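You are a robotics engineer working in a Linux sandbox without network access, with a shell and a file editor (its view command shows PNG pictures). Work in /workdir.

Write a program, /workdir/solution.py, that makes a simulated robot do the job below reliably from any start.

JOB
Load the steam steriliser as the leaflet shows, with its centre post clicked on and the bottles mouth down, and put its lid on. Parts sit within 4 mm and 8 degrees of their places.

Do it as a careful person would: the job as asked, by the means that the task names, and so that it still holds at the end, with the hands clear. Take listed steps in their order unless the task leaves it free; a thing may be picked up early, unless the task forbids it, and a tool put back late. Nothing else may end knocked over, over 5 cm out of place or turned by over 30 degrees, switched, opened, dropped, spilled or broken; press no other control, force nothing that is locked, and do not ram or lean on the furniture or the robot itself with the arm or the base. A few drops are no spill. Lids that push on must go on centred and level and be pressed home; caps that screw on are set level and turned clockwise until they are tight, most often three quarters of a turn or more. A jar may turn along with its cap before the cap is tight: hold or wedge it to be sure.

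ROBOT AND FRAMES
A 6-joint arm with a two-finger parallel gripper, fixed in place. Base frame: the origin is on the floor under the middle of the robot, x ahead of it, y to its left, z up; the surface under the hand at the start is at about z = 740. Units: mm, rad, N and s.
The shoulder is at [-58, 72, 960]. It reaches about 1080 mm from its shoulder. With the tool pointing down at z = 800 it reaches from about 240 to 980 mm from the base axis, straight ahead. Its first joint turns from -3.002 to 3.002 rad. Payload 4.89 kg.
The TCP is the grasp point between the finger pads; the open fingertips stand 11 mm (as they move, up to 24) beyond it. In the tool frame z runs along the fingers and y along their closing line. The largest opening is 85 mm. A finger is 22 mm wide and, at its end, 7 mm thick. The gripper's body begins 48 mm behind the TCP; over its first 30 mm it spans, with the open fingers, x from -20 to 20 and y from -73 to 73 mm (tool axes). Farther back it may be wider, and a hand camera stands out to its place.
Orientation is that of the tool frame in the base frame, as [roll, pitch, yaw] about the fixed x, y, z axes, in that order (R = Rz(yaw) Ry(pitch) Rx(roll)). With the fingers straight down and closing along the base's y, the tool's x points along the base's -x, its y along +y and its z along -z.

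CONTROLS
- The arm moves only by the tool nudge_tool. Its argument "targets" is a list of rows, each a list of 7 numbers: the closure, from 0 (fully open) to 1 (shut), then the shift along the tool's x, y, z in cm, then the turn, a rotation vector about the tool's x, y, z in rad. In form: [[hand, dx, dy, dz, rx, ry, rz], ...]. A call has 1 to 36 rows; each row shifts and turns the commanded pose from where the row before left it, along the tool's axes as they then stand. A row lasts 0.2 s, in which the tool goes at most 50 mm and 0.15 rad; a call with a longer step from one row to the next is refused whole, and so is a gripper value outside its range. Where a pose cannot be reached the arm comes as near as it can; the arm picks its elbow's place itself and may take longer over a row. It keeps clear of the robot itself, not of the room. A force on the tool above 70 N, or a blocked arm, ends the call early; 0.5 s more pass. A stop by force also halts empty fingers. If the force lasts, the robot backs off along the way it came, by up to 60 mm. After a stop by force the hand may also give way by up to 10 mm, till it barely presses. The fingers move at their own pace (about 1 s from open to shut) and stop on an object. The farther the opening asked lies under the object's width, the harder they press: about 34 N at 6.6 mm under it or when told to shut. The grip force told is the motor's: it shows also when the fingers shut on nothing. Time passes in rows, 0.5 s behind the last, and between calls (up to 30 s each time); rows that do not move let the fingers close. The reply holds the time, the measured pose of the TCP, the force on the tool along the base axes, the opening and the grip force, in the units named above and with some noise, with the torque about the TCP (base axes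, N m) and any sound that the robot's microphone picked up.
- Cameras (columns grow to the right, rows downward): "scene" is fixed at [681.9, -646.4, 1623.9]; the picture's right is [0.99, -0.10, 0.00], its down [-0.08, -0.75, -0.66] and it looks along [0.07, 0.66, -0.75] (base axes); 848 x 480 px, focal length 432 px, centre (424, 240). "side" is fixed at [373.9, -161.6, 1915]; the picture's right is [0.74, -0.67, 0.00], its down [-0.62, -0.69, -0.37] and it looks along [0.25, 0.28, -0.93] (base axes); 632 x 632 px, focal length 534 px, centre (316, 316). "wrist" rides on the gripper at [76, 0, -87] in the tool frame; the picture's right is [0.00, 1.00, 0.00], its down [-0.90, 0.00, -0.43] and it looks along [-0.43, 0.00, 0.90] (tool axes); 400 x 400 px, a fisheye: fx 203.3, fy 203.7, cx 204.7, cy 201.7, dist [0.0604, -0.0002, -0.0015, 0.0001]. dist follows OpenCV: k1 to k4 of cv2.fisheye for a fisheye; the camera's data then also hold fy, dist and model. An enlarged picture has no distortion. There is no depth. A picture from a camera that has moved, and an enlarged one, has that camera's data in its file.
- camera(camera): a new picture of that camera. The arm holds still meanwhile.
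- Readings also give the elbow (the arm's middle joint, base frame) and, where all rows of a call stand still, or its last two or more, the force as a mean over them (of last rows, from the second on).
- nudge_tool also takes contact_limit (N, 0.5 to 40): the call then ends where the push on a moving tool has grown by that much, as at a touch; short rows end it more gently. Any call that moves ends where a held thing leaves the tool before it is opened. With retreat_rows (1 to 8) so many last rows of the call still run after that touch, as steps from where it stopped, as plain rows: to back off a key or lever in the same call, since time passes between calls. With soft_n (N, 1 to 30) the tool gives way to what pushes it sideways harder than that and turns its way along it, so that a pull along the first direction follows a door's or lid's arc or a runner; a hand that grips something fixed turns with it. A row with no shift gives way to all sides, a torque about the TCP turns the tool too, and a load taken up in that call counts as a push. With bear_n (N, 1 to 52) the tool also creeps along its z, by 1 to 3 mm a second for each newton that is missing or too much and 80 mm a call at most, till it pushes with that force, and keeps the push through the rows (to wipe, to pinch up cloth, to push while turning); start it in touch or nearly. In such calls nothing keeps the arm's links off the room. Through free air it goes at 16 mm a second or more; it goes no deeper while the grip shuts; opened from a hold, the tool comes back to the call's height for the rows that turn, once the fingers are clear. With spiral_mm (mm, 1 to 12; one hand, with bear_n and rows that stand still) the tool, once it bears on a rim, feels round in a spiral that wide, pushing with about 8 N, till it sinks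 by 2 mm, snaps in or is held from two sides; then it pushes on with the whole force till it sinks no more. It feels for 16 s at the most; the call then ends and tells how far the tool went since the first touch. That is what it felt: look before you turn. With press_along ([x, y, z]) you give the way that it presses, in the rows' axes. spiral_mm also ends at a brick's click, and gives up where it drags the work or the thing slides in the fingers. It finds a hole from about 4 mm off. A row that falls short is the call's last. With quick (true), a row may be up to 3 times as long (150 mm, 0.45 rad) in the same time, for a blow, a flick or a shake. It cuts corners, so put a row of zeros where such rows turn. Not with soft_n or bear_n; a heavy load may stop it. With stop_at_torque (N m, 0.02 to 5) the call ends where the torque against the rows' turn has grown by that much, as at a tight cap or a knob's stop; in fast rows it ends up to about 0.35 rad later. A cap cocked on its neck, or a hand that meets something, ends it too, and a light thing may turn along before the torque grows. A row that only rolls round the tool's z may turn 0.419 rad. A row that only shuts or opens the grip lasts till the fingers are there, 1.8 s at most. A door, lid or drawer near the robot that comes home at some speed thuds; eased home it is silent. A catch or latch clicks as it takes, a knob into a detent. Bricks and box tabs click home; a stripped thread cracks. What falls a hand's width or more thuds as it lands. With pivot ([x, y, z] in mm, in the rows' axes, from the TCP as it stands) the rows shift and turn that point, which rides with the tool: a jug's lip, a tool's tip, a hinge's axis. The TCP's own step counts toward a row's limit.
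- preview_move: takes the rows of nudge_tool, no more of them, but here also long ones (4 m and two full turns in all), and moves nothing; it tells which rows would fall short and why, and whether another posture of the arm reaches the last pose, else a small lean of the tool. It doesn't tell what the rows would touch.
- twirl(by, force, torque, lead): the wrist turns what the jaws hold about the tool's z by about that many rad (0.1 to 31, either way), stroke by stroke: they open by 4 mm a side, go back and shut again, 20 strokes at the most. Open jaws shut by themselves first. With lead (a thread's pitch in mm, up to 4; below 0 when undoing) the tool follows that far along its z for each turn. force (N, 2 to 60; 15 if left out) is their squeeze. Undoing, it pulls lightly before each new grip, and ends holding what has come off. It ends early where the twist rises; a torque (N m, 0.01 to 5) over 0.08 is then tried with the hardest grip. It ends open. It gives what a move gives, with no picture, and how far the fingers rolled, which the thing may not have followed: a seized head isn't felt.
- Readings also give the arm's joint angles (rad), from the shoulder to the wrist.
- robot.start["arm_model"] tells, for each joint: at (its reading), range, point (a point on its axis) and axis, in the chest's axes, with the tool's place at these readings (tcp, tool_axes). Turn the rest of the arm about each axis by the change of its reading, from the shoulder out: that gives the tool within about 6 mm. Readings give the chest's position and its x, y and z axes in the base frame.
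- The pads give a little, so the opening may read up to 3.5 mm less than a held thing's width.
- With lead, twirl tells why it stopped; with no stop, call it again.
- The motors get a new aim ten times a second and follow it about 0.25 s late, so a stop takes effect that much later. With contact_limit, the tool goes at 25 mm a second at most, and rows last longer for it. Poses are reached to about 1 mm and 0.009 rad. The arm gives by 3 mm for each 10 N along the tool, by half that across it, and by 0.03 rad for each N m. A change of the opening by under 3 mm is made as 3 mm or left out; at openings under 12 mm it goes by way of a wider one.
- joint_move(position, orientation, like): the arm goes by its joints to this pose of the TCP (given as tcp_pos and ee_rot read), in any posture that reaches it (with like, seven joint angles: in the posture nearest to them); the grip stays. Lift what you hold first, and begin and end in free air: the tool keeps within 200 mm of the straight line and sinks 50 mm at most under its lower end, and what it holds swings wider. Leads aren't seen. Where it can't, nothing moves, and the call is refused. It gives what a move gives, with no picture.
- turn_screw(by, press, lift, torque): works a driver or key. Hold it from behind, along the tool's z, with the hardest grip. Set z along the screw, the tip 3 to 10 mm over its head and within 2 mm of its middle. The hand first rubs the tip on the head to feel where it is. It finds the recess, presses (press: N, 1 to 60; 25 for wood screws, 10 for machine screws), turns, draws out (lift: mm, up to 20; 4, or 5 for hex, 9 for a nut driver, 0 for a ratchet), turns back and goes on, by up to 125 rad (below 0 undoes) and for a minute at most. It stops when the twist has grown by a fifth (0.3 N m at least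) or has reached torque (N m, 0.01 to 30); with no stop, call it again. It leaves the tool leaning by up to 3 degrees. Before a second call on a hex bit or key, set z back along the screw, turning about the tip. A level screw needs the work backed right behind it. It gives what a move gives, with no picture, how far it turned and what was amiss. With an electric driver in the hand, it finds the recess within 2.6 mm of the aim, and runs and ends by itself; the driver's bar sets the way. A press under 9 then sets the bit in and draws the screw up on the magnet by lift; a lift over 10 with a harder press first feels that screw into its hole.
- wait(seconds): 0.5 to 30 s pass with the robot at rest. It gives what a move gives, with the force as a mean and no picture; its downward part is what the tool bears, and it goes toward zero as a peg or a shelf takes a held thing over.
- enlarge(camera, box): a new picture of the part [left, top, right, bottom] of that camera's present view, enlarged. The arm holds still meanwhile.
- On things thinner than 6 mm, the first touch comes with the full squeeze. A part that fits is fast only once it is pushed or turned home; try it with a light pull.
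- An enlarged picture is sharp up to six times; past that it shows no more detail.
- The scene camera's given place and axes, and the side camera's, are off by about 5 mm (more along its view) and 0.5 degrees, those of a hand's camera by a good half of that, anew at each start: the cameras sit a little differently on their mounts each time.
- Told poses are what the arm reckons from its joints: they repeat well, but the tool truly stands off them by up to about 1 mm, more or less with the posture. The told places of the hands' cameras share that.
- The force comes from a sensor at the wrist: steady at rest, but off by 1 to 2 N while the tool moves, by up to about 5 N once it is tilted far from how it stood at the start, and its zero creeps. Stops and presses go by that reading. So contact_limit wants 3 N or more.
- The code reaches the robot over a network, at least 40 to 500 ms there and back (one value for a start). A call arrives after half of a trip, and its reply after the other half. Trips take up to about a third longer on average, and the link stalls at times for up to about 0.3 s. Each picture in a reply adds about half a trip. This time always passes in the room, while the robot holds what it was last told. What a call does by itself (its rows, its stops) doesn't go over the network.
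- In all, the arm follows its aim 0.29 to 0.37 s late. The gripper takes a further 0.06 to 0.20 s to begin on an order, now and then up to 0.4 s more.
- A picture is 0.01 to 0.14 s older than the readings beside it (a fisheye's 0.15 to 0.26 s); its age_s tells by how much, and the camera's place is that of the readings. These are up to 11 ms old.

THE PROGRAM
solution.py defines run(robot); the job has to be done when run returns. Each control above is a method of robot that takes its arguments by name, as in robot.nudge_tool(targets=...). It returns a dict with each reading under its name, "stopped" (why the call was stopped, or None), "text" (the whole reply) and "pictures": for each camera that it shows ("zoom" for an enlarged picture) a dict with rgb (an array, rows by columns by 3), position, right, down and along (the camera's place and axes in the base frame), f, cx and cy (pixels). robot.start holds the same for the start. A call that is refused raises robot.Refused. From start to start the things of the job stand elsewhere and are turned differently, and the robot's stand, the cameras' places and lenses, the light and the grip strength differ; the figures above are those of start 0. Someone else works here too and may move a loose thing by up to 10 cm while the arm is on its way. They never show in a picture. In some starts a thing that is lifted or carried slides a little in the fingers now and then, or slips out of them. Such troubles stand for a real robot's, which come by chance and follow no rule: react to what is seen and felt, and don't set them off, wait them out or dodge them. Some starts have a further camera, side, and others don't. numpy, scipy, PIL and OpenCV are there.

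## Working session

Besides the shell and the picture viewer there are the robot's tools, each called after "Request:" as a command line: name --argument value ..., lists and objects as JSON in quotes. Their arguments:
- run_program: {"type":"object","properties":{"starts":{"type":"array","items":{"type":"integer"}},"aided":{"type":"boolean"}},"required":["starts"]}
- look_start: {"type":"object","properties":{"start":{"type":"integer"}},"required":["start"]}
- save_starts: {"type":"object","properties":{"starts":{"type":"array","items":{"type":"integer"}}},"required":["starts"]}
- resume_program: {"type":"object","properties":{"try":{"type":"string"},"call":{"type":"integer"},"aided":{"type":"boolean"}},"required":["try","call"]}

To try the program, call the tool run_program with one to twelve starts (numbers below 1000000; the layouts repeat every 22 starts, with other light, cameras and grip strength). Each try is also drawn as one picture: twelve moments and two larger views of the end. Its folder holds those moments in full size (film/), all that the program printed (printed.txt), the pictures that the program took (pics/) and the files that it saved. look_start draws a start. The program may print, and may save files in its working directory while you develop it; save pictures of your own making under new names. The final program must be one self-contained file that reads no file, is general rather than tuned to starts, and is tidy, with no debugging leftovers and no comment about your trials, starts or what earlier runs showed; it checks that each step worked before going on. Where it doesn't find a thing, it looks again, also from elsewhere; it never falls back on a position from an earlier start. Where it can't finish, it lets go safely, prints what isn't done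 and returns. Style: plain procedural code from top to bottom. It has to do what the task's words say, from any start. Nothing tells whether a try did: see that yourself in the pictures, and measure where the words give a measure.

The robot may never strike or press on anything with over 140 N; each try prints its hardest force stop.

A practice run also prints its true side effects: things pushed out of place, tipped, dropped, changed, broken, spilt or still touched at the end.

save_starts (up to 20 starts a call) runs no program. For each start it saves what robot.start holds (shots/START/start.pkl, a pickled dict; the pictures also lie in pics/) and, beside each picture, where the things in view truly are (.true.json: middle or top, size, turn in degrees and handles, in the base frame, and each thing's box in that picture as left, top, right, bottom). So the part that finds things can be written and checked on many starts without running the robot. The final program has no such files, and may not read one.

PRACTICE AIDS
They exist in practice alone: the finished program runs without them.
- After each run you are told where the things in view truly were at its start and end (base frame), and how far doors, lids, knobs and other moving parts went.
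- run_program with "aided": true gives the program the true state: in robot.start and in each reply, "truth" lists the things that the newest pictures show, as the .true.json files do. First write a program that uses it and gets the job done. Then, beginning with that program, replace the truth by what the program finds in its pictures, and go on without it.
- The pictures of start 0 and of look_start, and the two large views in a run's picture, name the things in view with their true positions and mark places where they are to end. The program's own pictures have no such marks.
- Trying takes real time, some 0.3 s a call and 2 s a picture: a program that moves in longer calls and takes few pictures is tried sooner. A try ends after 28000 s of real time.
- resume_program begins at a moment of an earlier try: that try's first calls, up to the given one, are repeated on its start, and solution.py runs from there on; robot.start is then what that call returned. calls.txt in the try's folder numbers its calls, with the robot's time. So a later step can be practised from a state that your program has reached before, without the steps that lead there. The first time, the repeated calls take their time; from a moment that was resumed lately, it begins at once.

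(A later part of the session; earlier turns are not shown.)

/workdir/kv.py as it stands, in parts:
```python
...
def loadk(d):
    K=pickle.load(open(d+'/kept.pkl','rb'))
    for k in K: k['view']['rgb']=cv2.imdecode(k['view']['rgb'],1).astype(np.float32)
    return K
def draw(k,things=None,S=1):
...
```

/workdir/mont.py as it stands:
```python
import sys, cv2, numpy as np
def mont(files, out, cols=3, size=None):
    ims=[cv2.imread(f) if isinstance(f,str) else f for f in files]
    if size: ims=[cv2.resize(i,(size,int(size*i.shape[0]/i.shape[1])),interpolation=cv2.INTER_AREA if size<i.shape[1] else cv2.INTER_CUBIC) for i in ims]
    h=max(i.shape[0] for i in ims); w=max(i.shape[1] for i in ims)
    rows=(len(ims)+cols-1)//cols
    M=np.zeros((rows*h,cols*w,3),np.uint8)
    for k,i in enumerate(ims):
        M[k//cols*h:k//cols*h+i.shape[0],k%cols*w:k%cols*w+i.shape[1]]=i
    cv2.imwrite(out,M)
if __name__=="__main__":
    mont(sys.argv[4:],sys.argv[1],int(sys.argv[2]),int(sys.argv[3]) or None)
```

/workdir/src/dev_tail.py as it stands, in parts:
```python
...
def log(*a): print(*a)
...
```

```bash
cd /workdir/runs; python3 - <<'E'
import re,glob
for f in sorted(glob.glob('010_*/log.txt')):
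    L=open(f).read().splitlines()
    for i,l in enumerate(L):
        if ' cost ' in l: k=l.split(' cost')[0]; j=i
        m=re.match(r'  short (\S+)',l)
        if m and abs(float(m[1]))>3:
            nxt=[x.strip() for x in L[i+1:i+14] if x.startswith(('  placed','  sight','  truth'))][:3]
            pre=[x.strip() for x in L[j:i] if x.startswith(('  truth','  carrier'))][-2:]
            print(f[4:11],k,m[1],'|',*[x[:42] for x in pre],'|',*[x[:42] for x in nxt])
E
grep -h "sight" 010_*/log.txt | awk '{s=$(NF-1); if (s<0.62) print $2, s}' | sort | tr '\n' ';'; echo; grep -c "^miss" 010_*/log.txt | tr '\n' ' '; grep -h "travel slack\|short:" 010_*/log.txt | cut -c1-140 | head
```

```text
start0/ teat 210 6.0 | truth-err teat [-1.   0.1 -0.1] [38.0, 38. carrier [0.8 0.6 0. ] 0.009 19 | sight teat [0.9 1.  0. ] 0.95 1.0 placed teat [ 0.3 -0.1  0. ] truth-err teat [-0.   1.1 -1.6] [38.0, 38.
start0/ lid None 12.4 | | sight lid [-2.5  0.1  0. ] 0.79 1.0 placed lid [-0.3  0.2  0. ] truth-err lid [-1.8  1.5  0.5] [208.0, 208
start3/ post None 21.2 | carrier [1.  0.4 0. ] -0.006 8 | sight post [-1.5  0.6  0. ] 0.48 1.0 placed post [-0.5 -0.3  0. ]
start3/ cover 30 5.9 | truth-err cover [ 0.4 -1.1 -0.4] [54.0, 54 carrier [-0.9  0.4  0. ] 0.002 14 | sight cover [-1.2  0.2  0. ] 0.94 1.0 placed cover [-0.6 -0.   0. ] truth-err cover [ 0.2  0.7 -0.2] [54.0, 54
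start3/ cover 150 6.5 | truth-err cover [ 0.3 -0.7  0.6] [54.0, 54 carrier [ 0.7 -0.2  0. ] 0.003 8 | sight cover [-0.1  1.2  0. ] 0.99 1.0 placed cover [0.5 1.8 0. ] truth-err cover [ 1.1  1.  -0.2] [54.0, 54
start3/ soother 150 -4.0 | carrier [-0.5 -0.4  0. ] 0.007 10 | sight soother [ 0.3 -0.3  0. ] 0.93 1.0 placed soother [ 0.9 -1.   0. ] sight lid [1.8 0.2 0. ] 0.68 1.0
start4/ teat 330 6.7 | truth-err teat [-0.1 -0.5 -0.4] [38.0, 38. carrier [ 0.2 -0.9  0. ] 0.06 20 | sight teat [0.1 0.6 0. ] 0.98 1.0 placed teat [0.4 0.8 0. ] truth-err teat [ 0.6  0.9 -1.6] [38.0, 38.
start4/ soother 150 -4.0 | carrier [0.7 0.4 0. ] 0.001 14 | sight soother [-1.6  0.3  0. ] 0.75 1.0 placed soother [-2.   0.5  0. ] sight lid [-1.5  0.6  0. ] 0.86 1.0
start6/ rack None 5.5 | truth-err rack [-0.5  1.8  0.2] [187.0, 18 truth-err rack [0.4 1.6 5.2] [187.0, 187.0 | placed rack [ 0.9 -1.1  0. ] truth-err rack [0.3 0.7 0. ] [187.0, 187.0 sight post [0.1 0.1 0. ] 0.84 1.0
start6/ post None 11.3 | carrier [-0.  -0.2  0. ] -0.003 5 | sight post [-0.9 -0.7  0. ] 0.74 1.0 placed post [-1.3 -0.5  0. ]
start6/ bottle 210 6.7 | truth-err bottle [1.2 0.6 6.6] [54.0, 54.0 carrier [ 0.1 -0.2  0. ] 0.002 8 | sight bottle [-0.5 -0.4  0. ] 0.8 1.0 placed bottle [-0.4 -0.2  0. ] truth-err bottle [ 1.1  0.5 -0.2] [54.0, 5
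start7/ bottle 210 4.6 | truth-err bottle [1.2 0.5 4.6] [54.0, 54.0 carrier [-0.2  0.2  0. ] 0.0 9 | sight bottle [-2.  -0.1  0. ] 0.89 1.0 placed bottle [-1.2  0.6  0. ] truth-err bottle [ 0.3  0.4 -0.2] [54.0, 5
start8/ teat 90 4.7 | truth-err teat [ 0.5  0.9 -0.3] [38.0, 38. carrier [-0.  -0.7  0. ] 0.0 24 | sight teat [1.5 0.2 0. ] 0.99 1.0 placed teat [1.7 0.  0. ] truth-err teat [ 1.   0.  -1.6] [38.0, 38.
bottle 0.22;bottle 0.44;bottle 0.45;bottle 0.46;bottle 0.52;cover 0.01;cover 0.61;post 0.48;post 0.49;post 0.57;post 0.57;teat 0.03;teat 0.15;
010_start0/log.txt:3 010_start10/log.txt:3 010_start2/log.txt:7 010_start3/log.txt:4 010_start4/log.txt:4 010_start5/log.txt:2 010_start6/log.txt:2 010_start7/log.txt:4 010_start8/log.txt:3 010_start9/log.txt:3 travel slack -6.0 [535.5   13.4  797.     0.29   0.     0.  ] [685.49 155.92 981.     0.24   0.     0.  ]
travel slack -4.7 [ 606.7   159.4  1016.4     0.29   -0.01   -0.  ] [618.23   5.04 832.19   0.01   0.     0.  ]
travel slack -7.9 [619.8    4.9  797.1    0.01   0.     0.  ] [706.01 125.57 980.3    0.19   0.     0.  ]
```

```bash
cd /workdir; cat > t12.py <<'E'
from kv import *
ims=[]
for s in (5,6):
    K=loadk(f'runs/010_start{s}'); S=[k for k in K if k['tag']=='search']; print(s,[k['t'] for k in S]); ims+=[draw(k) for k in (S[1:4] if s==5 else S[:3])]
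K=loadk('runs/010_start2'); S=[k for k in K if k['tag']=='survey']; ims+=[draw(k) for k in (S[4],S[5],S[9],S[10])]
mont(ims,'tmp/s.png',5,360)
E
python3 t12.py
```

```text
5 [162.5, 534.0, 538.9, 605.2, 610.2]
6 [553.0, 558.8, 574.4, 580.1, 660.8, 666.5, 797.0, 802.6, 930.0, 935.7]
```

View /workdir/tmp/s.png

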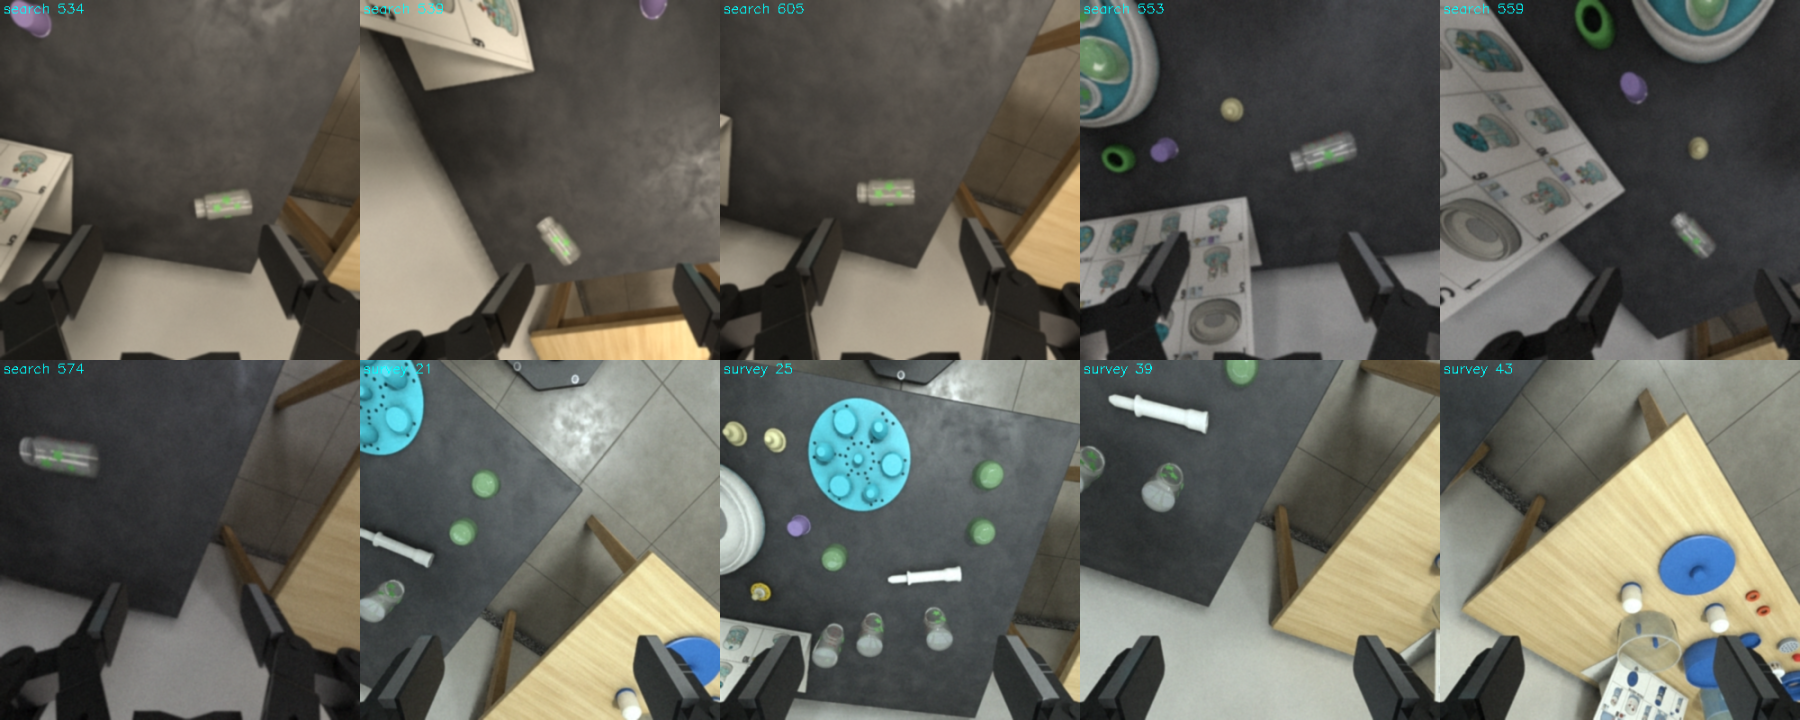

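```bash
cd /workdir && wc -l src/*.py && cat src/p1.py src/p2.py
```

```text
   48 src/dev_tail.py
  140 src/p1.py
  266 src/p2.py
  439 src/p3.py
  469 src/p4.py
 1362 total
"""Load the steam steriliser as its leaflet shows, and put its lid on.

Order: rack, post, covers, bottles, deck, teats, rings, cup, soothers, lid.

Every part is a solid of revolution, found by fitting its outline to pictures of
the wrist camera. A thing is a dict with its kind, "pos" (the middle of its lower
end) and "axis". A hand pose is [x, y, z, yaw, tilt, roll]: the camera looks toward
the yaw, a positive tilt swings the fingers that way, and the roll takes the jaws'
closing line off the level. Units are mm, rad and N, in the base frame.
"""
import itertools

import cv2
import numpy as np
from scipy.ndimage import binary_fill_holes
from scipy.optimize import least_squares
from scipy.spatial.transform import Rotation

# ---------------------------------------------------------------- the parts

TABLE = 740.0
UP = np.array([0.0, 0.0, 1.0])

# (radius, height) from the lower end to the upper one
PROFILE = {name: np.array(points, float) for name, points in {
    "base": [(0, 0), (99, 0), (108, 7), (108, 48), (106.5, 53), (99, 54), (98, 64), (96, 64),
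             (95, 50), (0, 50)],
    "rack": [(0, 0), (93.5, 0), (93.5, 4), (0, 4)],
    "stub": [(0, 4), (9.7, 4), (9.7, 22.5), (7, 27.5), (0, 27.5)],
    "peg": [(0, 4), (16.3, 4), (16, 28), (7, 46), (0, 46)],
    "mound": [(0, 4), (24.5, 4), (24.5, 9), (18, 16), (0, 16)],
    "deck": [(0, 0), (92.3, 0), (92.3, 8), (90, 8), (90, 4), (0, 4)],
    "hub": [(0, 4), (13, 4), (13, 31), (0, 31)],
    "plinth": [(0, 4), (18.5, 4), (18.5, 20), (9, 20), (9, 27), (5, 32), (0, 32)],
    "socket": [(0, 4), (16, 4), (16, 11), (0, 11)],
    "boss": [(0, 4), (16, 4), (14.5, 12), (9, 18.5), (0, 18.5)],
    "lid": [(0, 0), (104, 0), (99, 168), (90, 181), (0, 184)],
    "knob": [(0, 184), (16.6, 184), (16.6, 208), (15, 211), (0, 211)],
    "post": [(0, 0), (16, 0), (16, 3.5), (14, 7.5), (14, 28.5), (11, 36), (11, 104), (15, 110),
             (15, 113), (8, 114), (8, 147), (3.8, 155), (0, 155)],
    "cover": [(0, 0), (26.8, 0), (26.7, 15), (25.5, 28), (21.5, 39), (19, 42), (11, 46.5), (0, 47.5)],
    "bottle": [(0, 0), (19.8, 0), (19.8, 17), (26.8, 25), (26.8, 103), (25, 105.5), (0, 105.5)],
    "bottle end": [(0, 103), (26.7, 103), (26.7, 103.5), (25, 105.5), (0, 105.5)],
    "teat": [(0, 0), (19, 0), (19, 2.3), (14.6, 2.3), (14.6, 10), (12.6, 15.6), (6.8, 22.2),
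             (4.9, 26.7), (5.7, 32.6), (4.1, 35.3), (0, 35.8)],
    "ring": [(0, 0), (26.5, 0), (26.5, 8.2), (24.1, 8.6), (24.1, 18), (22.8, 20.1), (0, 20.1)],
    "cup": [(0, 0), (19.4, 0), (19.4, 2), (18.2, 2), (14.9, 36.7), (0, 36.7)],
    "soother": [(0, 0), (11, 0), (11, 9), (21, 9.5), (21, 11.5), (11.5, 12.5), (11.5, 18), (5.8, 18),
                (5, 26.5), (7.4, 35.5), (5.5, 41), (0, 42.5)],
}.items()}

# What stands on the trays: the middle piece, and the stations by their angle in degrees
MIDDLE = {"rack": "stub", "deck": "hub", "lid": "knob"}
STATION_RADIUS = 61.0
STATIONS = {
    "rack": {"peg": (90, 210, 330), "mound": (30, 150, 270)},
    "deck": {"plinth": (90, 210, 330), "socket": (30, 150), "boss": (270,)},
}
PLATE = 4.0
HOLES = np.array([(r * np.cos(a), r * np.sin(a), PLATE) for r, angles in (
    (26.0, range(0, 360, 30)), (36.1, range(30, 390, 60)), (79.1, range(30, 390, 60)),
    (84.1, range(22, 382, 60)), (84.1, range(38, 398, 60))) for a in np.radians(angles)])
LEAFLET_HALF_WIDTH, LEAFLET_DEPTH, LEAFLET_HEIGHT = 210.0, 156.0, 252.0

COUNT = {"base": 1, "rack": 1, "deck": 1, "lid": 1, "post": 1, "cover": 3, "bottle": 3,
         "teat": 3, "ring": 3, "cup": 1, "soother": 2}
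COLOUR = {"base": "white", "rack": "teal", "deck": "teal", "lid": "teal", "post": "white",
          "cover": "green", "bottle": "white", "teat": "yellow", "ring": "green",
          "cup": "purple", "soother": "yellow"}

# Of the clear parts, only these pieces show well
SHOWS = {"lid": "knob", "bottle": "bottle end"}

# The robot, its latest reading, the camera's mount and all that has been found
world = {}


def unit(v):
    v = np.asarray(v, float)
    return v / (np.linalg.norm(v, axis=-1, keepdims=True) + 1e-12)


def heading(angle):
    return np.stack([np.cos(angle), np.sin(angle), np.zeros_like(angle)], -1)


def wrap(angle, period=2 * np.pi):
    return (angle + period / 2) % period - period / 2


def level_distance(a, b):
    return float(np.hypot(a[0] - b[0], a[1] - b[1]))


def station(tray, degrees):
    return tray["pos"] + STATION_RADIUS * heading(tray["yaw"] + np.radians(degrees))


def solids(thing):
    """The (profile name, position) of each round piece that a thing is made of."""
    kind = thing["kind"]
    pieces = [(kind, thing["pos"])]
    if kind in MIDDLE:
        pieces.append((MIDDLE[kind], thing["pos"]))
    if "yaw" in thing:
        pieces += [(name, station(thing, a)) for name, angles in STATIONS[kind].items() for a in angles]
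    return pieces


def within(profile, r, z):
    """Whether the points (r, z) lie inside a profile."""
    inside = np.zeros(np.shape(r), bool)
    for (r0, z0), (r1, z1) in zip(profile[:-1], profile[1:]):
        if z0 != z1:
            inside ^= ((z0 <= z) != (z1 <= z)) & (r < r0 + (z - z0) * (r1 - r0) / (z1 - z0))
    return inside


def solid_distance(name, pos, axis, points):
    """Distance of points from a round piece; below zero inside it."""
    profile = PROFILE[name]
    z = (points - pos) @ axis
    r = np.linalg.norm(points - pos - z[:, None] * axis, axis=1)
    step = np.diff(profile, axis=0)
    offset = np.stack([r, z], 1)[:, None] - profile[:-1]
    along = np.clip((offset * step).sum(2) / (step ** 2).sum(1), 0, 1)
    distance = np.linalg.norm(offset - along[..., None] * step, axis=2).min(1)
    return np.where(within(profile, r, z), -distance, distance)


def leaflet_distance(points):
    """Distance of points from the wedge that the standing leaflet fills."""
    foot, back = world["leaflet"]
    offset = points - foot
    depth, height = offset @ back, offset[:, 2]
    face = unit([-LEAFLET_HEIGHT, LEAFLET_DEPTH])
    front = np.max([depth * face[0] + height * face[1], -depth, height - LEAFLET_HEIGHT], 0)
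    beside = np.abs(offset @ np.cross(UP, back)) - LEAFLET_HALF_WIDTH
    return np.where((front > 0) & (beside > 0), np.hypot(front, beside), np.maximum(front, beside))



# ---------------------------------------------------------------- the arm and the hand

SHOULDER = np.array([60.0, 0.0, 960.0])
MAST = np.array([-82.0, -171.0])  # on the robot's stand, behind the elbow
UPPER_ARM, FOREARM, SIDE_OFFSET, WRIST_LINK, TOOL_LENGTH = 425.0, 392.0, 134.0, 100.0, 242.0
GAPS = (0, 7.9, 16.8, 25.9, 34, 42.8, 50.9, 60, 68, 76.8, 85.2)
FINGER_HALF_WIDTH = 11.0
OPEN = 85.0


class Trouble(Exception):
    """A step didn't go as planned."""


def closure(gap):
    return float(np.interp(gap, GAPS, np.linspace(1, 0, len(GAPS))))


def fingertip(gap):
    """How far the fingertips stand beyond the TCP at an opening."""
    return float(np.interp(gap, (0, 17, 34.5, 55, 70, 85), (24.2, 24.1, 22.8, 19.8, 16.0, 10.7)))


def hand_pose(point, yaw, tilt=0.0, roll=0.0):
    return np.r_[point, yaw, tilt, roll]


def hand_axes(poses):
    """The tool's x, y and z axes, as rows."""
    yaw, tilt, roll = poses[..., 3], poses[..., 4:5], poses[..., 5:]
    y = np.cos(roll) * heading(yaw + np.pi / 2) + np.sin(roll) * UP
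    z = np.sin(tilt) * heading(yaw) + np.cos(tilt) * np.cross(y, heading(yaw))
    return np.stack([np.cross(y, z), y, z], -2)


def bearing(points):
    return np.arctan2(points[..., 1] - SHOULDER[1], points[..., 0] - SHOULDER[0])


def raised(poses, height):
    return poses + np.r_[0, 0, height, 0, 0, 0]


def backed(poses, distance):
    """Poses drawn back along the fingers."""
    return np.concatenate([poses[..., :3] - distance * hand_axes(poses)[..., 2, :], poses[..., 3:]], -1)


def arm(poses):
    """For each pose: how much room the joints have left (below zero: none), and points along the arm."""
    x, _, z = np.moveaxis(hand_axes(poses), 1, 0)
    wrist = poses[:, :3] - TOOL_LENGTH * z
    away = np.linalg.norm((wrist - SHOULDER)[:, :2], axis=1)
    turn = bearing(wrist) - np.arcsin(SIDE_OFFSET / np.maximum(away, SIDE_OFFSET))
    ahead, side = heading(turn), heading(turn + np.pi / 2)
    link = unit(np.cross(z, side))
    bend = wrist - WRIST_LINK * link
    out, up = ((bend - SHOULDER) * ahead).sum(1), bend[:, 2] - SHOULDER[2]
    reach = np.hypot(out, up)
    lean = np.arctan2(out, up) - np.arccos(np.clip(
        (reach ** 2 + UPPER_ARM ** 2 - FOREARM ** 2) / (2 * reach * UPPER_ARM), -1, 1))
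    elbow = SHOULDER + UPPER_ARM * (np.sin(lean)[:, None] * ahead + np.cos(lean)[:, None] * UP)
    twist = np.arctan2(-(x * np.cross(z, link)).sum(1), -(x * link).sum(1))
    twist = turn - poses[:, 3] + wrap(twist - turn + poses[:, 3])
    from_mast = np.min([np.linalg.norm((elbow + offset * side)[:, :2] - MAST, axis=1) for offset in (-10, 65, 140)], 0)
    room = np.min([(UPPER_ARM + FOREARM - 8 - reach) / 60, (reach - 165) / 40, (away - 200) / 60, (out - 40) / 60,
                   (2.98 - np.abs(twist)) / 0.2, (0.93 - np.abs((z * side).sum(1))) / 0.15, (from_mast - 104) / 25,
                   (lean + 0.5) / 0.1], 0)
    end = bend - SIDE_OFFSET * side
    points = [wrist, bend, (bend + end) / 2, end] + [end + share * (elbow - end) for share in (0.2, 0.4, 0.6)]
    return room, np.stack(points, 1)


def hand_balls(gap):
    """Balls that fill the hand, in tool axes: centres, radii and the clearance that each should have."""
    tip, balls = fingertip(gap), []
    for side in (-1, 1):
        for behind, out, radius, xs in ((3.5, 3.5, 3.5, (-7.5, 0, 7.5)), (11, 5, 5, (-6, 6)), (21, 7.5, 7.5, (-4, 4)),
                                        (33, 11, 11, (0,)), (46, 18, 13, (0,))):
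            balls += [(x, side * (gap / 2 + out), tip - behind, radius, 4 + behind / 6) for x in xs]
        balls += [(0, side * (gap / 4 + 35), -48, 17, 12), (0, side * (gap / 8 + 42), -70, 20, 12),
                  (0, side * 22, -68, 20, 12)]
        balls += [(-44, side * 9, z, 13, 12) for z in (-96, -114)]
    balls += [(0, 0, -68, 20, 12), (82, 0, -98, 20, 15), (55, 0, -112, 18, 15)]
    balls += [(0, 0, z, radius, 15) for z, radius in ((-105, 40), (-130, 42), (-160, 45), (-200, 48))]
    balls = np.array(balls, float)
    return balls[:, :3], balls[:, 3], balls[:, 4]


def surface_points(thing):
    """Points spread over a thing."""
    across = unit(np.cross(thing["axis"], [0.31, 0.95, 0.07]))
    frame = np.array([across, np.cross(thing["axis"], across), thing["axis"]])
    profile = PROFILE[thing["kind"]]
    heights = np.linspace(0, profile[:, 1].max(), int(profile[:, 1].max() / 35) + 2)
    radius = profile[:, 0].max()
    rim = radius * heading(np.linspace(0, 2 * np.pi, int(radius / 5) + 5, endpoint=False))
    return thing["pos"] + (np.r_[rim, rim[::2] / 2][None] + heights[:, None, None] * UP).reshape(-1, 3) @ frame


def free_space(points, things):
    """How far points are from the table, the leaflet and these things, up to 100 mm."""
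    flat = points.reshape(-1, 3)
    space = np.minimum(flat[:, 2] - TABLE, 100)
    if world["leaflet"]:
        space = np.minimum(space, leaflet_distance(flat))
    for thing in things:
        for name, pos in solids(thing):
            low, high = PROFILE[name][:, 1].min(), PROFILE[name][:, 1].max()
            size = np.hypot(PROFILE[name][:, 0].max(), (high - low) / 2)
            near = np.linalg.norm(flat - pos - thing["axis"] * (low + high) / 2, axis=1) < size + space
            space[near] = np.minimum(space[near], solid_distance(name, pos, thing["axis"], flat[near]))
    return space.reshape(points.shape[:-1])


def clearances(poses, gap, things, held=None):
    """For each pose: the joints' room, and the clearance of each ball with the one it should have."""
    centres, radii, wanted = hand_balls(gap)
    if held:
        points = surface_points(held)
        centres, radii, wanted = np.r_[centres, points], np.r_[radii, [0] * len(points)], np.r_[wanted, [15] * len(points)]
    room, links = arm(poses)
    points = np.concatenate([poses[:, None, :3] + centres @ hand_axes(poses), links], 1)
    return room, free_space(points, things) - np.r_[radii, [52] * links.shape[1]], np.r_[wanted, [30] * links.shape[1]]


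def awkwardness(pose_lists, gap, things):
    """A cost for each series of poses: high where the hand is cramped, infinite where it can't be."""
    cost = 0
    for poses in pose_lists:
        if np.all(np.isinf(cost)):
            break
        room, clear, wanted = clearances(poses, gap, things)
        cramped = (np.clip(1 - clear / wanted, 0, 1) ** 2).sum(1) + np.clip(1 - room, 0, 1) ** 2
        cost = cost + np.where((room > 0) & (clear.min(1) > 0.3), cramped, np.inf)
    return cost


# ---------------------------------------------------------------- moving

def take_reading(reply):
    """Keep the tool's measured frame and its hand pose."""
    pos, axes = np.array(reply["tcp_pos"], float), Rotation.from_euler("xyz", reply["ee_rot"]).as_matrix().T
    rough = reply["joint angles"][0] - reply["joint angles"][6]
    yaw = rough + wrap(np.arctan2(-axes[1, 0], axes[1, 1]) - rough)
    tilt = np.arctan2(axes[2] @ heading(yaw), -axes[0] @ heading(yaw))
    world.update(reply=reply, tool=(pos, axes), pose=hand_pose(pos, yaw, tilt, np.arcsin(axes[1, 2])))
    return reply


def in_tool(thing, pos, axes):
    """A thing as placed in the axes of a tool at pos."""
    local = {**thing, "pos": axes @ (thing["pos"] - pos), "axis": axes @ thing["axis"]}
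    if "yaw" in thing:
        local["mark"] = axes @ heading(thing["yaw"])
    return local


def in_room(held, pos, axes):
    """The other way round."""
    thing = {**held, "pos": pos + held["pos"] @ axes, "axis": held["axis"] @ axes}
    if "mark" in thing:
        mark = thing.pop("mark") @ axes
        thing["yaw"] = np.arctan2(mark[1], mark[0])
    return thing


def send(steps, **options):
    """Run rows of shifts and turns at the present grip; the last reply."""
    rows = [[world["closure"], *map(float, step)] for step in steps]
    for first in range(0, len(rows), 36):
        reply = take_reading(world["robot"].nudge_tool(targets=rows[first:first + 36], **options))
        notes(reply)  #dev
        if reply["stopped"]:
            world["aim"] = world["tool"]
            break
    return reply


def follow(path, **options):
    """Move through poses, one a row. Rows count from the commanded pose, the aim, which is only estimated."""
    (pos, axes), steps = world["aim"], []
    for pose in path:
        following = hand_axes(pose)
        steps.append([*axes @ (pose[:3] - pos) / 10, *Rotation.from_matrix(axes @ following.T).as_rotvec()])
        pos, axes = pose[:3], following
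    reply = send(steps + [[0] * 6] * 2, **options)
    miss, twist = world["tool"][0] - pos, Rotation.from_matrix(axes.T @ world["tool"][1]).as_rotvec()
    share = 1 if reply["stopped"] or np.linalg.norm(miss) > 1.3 or np.linalg.norm(twist) > 0.015 else 0.35
    world["aim"] = pos + share * miss, axes @ Rotation.from_rotvec(share * twist).as_matrix()
    return reply


def straight(start, goal, step):
    count = int(max(np.linalg.norm((goal - start)[:3]) / step, np.linalg.norm((goal - start)[3:]) / 0.08)) + 1
    return np.linspace(start, goal, count + 1)[1:]


def sweep(start, goal, step):
    """Poses round the robot from start to goal, setting off and arriving gently."""
    ends = [np.r_[level_distance(pose, SHOULDER), bearing(pose), pose[2:]] for pose in (start, goal)]
    change = ends[1] - ends[0]
    length = np.linalg.norm(change[:3] * [1, max(ends[0][0], ends[1][0]), 1])
    count = int(1.6 * max(length / step, np.linalg.norm(change[3:]) / 0.13)) + 2
    way = ends[0] + change * (1 - np.cos(np.linspace(0, np.pi, count + 1)[1:, None])) / 2
    return np.c_[SHOULDER[:2] + way[:, :1] * heading(way[:, 1])[:, :2], way[:, 2:]]


def shift(goal, step=12):
    """Go straight to a pose nearby."""
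    for _ in range(3):
        if follow(straight(world["pose"], goal, step))["stopped"]:
            raise Trouble("the hand was stopped")
        miss = np.abs(world["pose"] - goal)
        if miss[:3].max() < 1.2 and miss[3:].max() < 0.012:
            return
        log("miss", (world["pose"] - goal).round(3))  #dev
    if miss[:3].max() > 3 or miss[3:].max() > 0.03:
        raise Trouble("the hand fell short")


def feel(goal, force=5):
    """Go straight toward a pose till something is touched; how far short of it the hand stopped."""
    reply = follow(straight(world["pose"], goal, 3), contact_limit=force)
    return np.linalg.norm((world["pose"] - goal)[:3]) if reply["stopped"] else 0.0


def within_reach(pose):
    """The nearest pose on the same bearing that the arm reaches."""
    moves = np.array(sorted(range(-400, 300, 10), key=abs))
    poses = pose + np.c_[moves[:, None] * heading(bearing(pose)), np.zeros((len(moves), 3))]
    return poses[np.argmax(arm(poses)[0] > 0.05)]


def travel(goal):
    """Go to a pose on the lowest way that keeps clear of everything."""
    start, held, ways = world["pose"], world["held"], []
    step = 38 if held else 46
    for height in np.arange(max(start[2], goal[2]), max(start[2], goal[2], 1230) + 1, 25):
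        corners = [start, *(within_reach(np.r_[pose[:2], height, pose[3:]]) for pose in (start, goal)), goal]
        path = np.concatenate([sweep(a, b, step) for a, b in zip(corners, corners[1:])
                               if np.abs((a - b) * [1, 1, 1, 100, 100, 100]).max() > 0.5] + [[goal]])
        room, clear, wanted = clearances(np.r_[[start], path], world["reply"]["finger_gap"], world["things"], held)
        from_ends = np.minimum(*(np.linalg.norm((np.r_[[start], path] - end) * [1, 1, 0, 100, 100, 100], axis=1)
                                 for end in (start, goal)))
        needed = np.minimum(wanted + 14, np.minimum(clear[0], clear[-1]) - 2 + from_ends[:, None] / 2)
        ways.append((min((clear - needed).min(), 100 * (room.min() + 0.05)), path))
        if ways[-1][0] >= 0:
            break
    slack, path = max(ways, key=lambda way: way[0])
    if slack < -3: log("travel slack", round(slack, 1), start.round(2), goal.round(2))  #dev
    if slack < -14:
        raise Trouble("no clear way")
    if follow(path)["stopped"]:
        raise Trouble("the hand was stopped")
    if np.linalg.norm((world["pose"] - goal)[:3]) > 8:
        log("short:", world["pose"].round(2), goal.round(2))  #dev
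        raise Trouble("the hand fell short")


def set_gap(gap):
    """Drive the fingers to an opening; the opening that they stop at."""
    world["closure"] = closure(gap)
    return send([[0] * 6] * 3)["finger_gap"]
```

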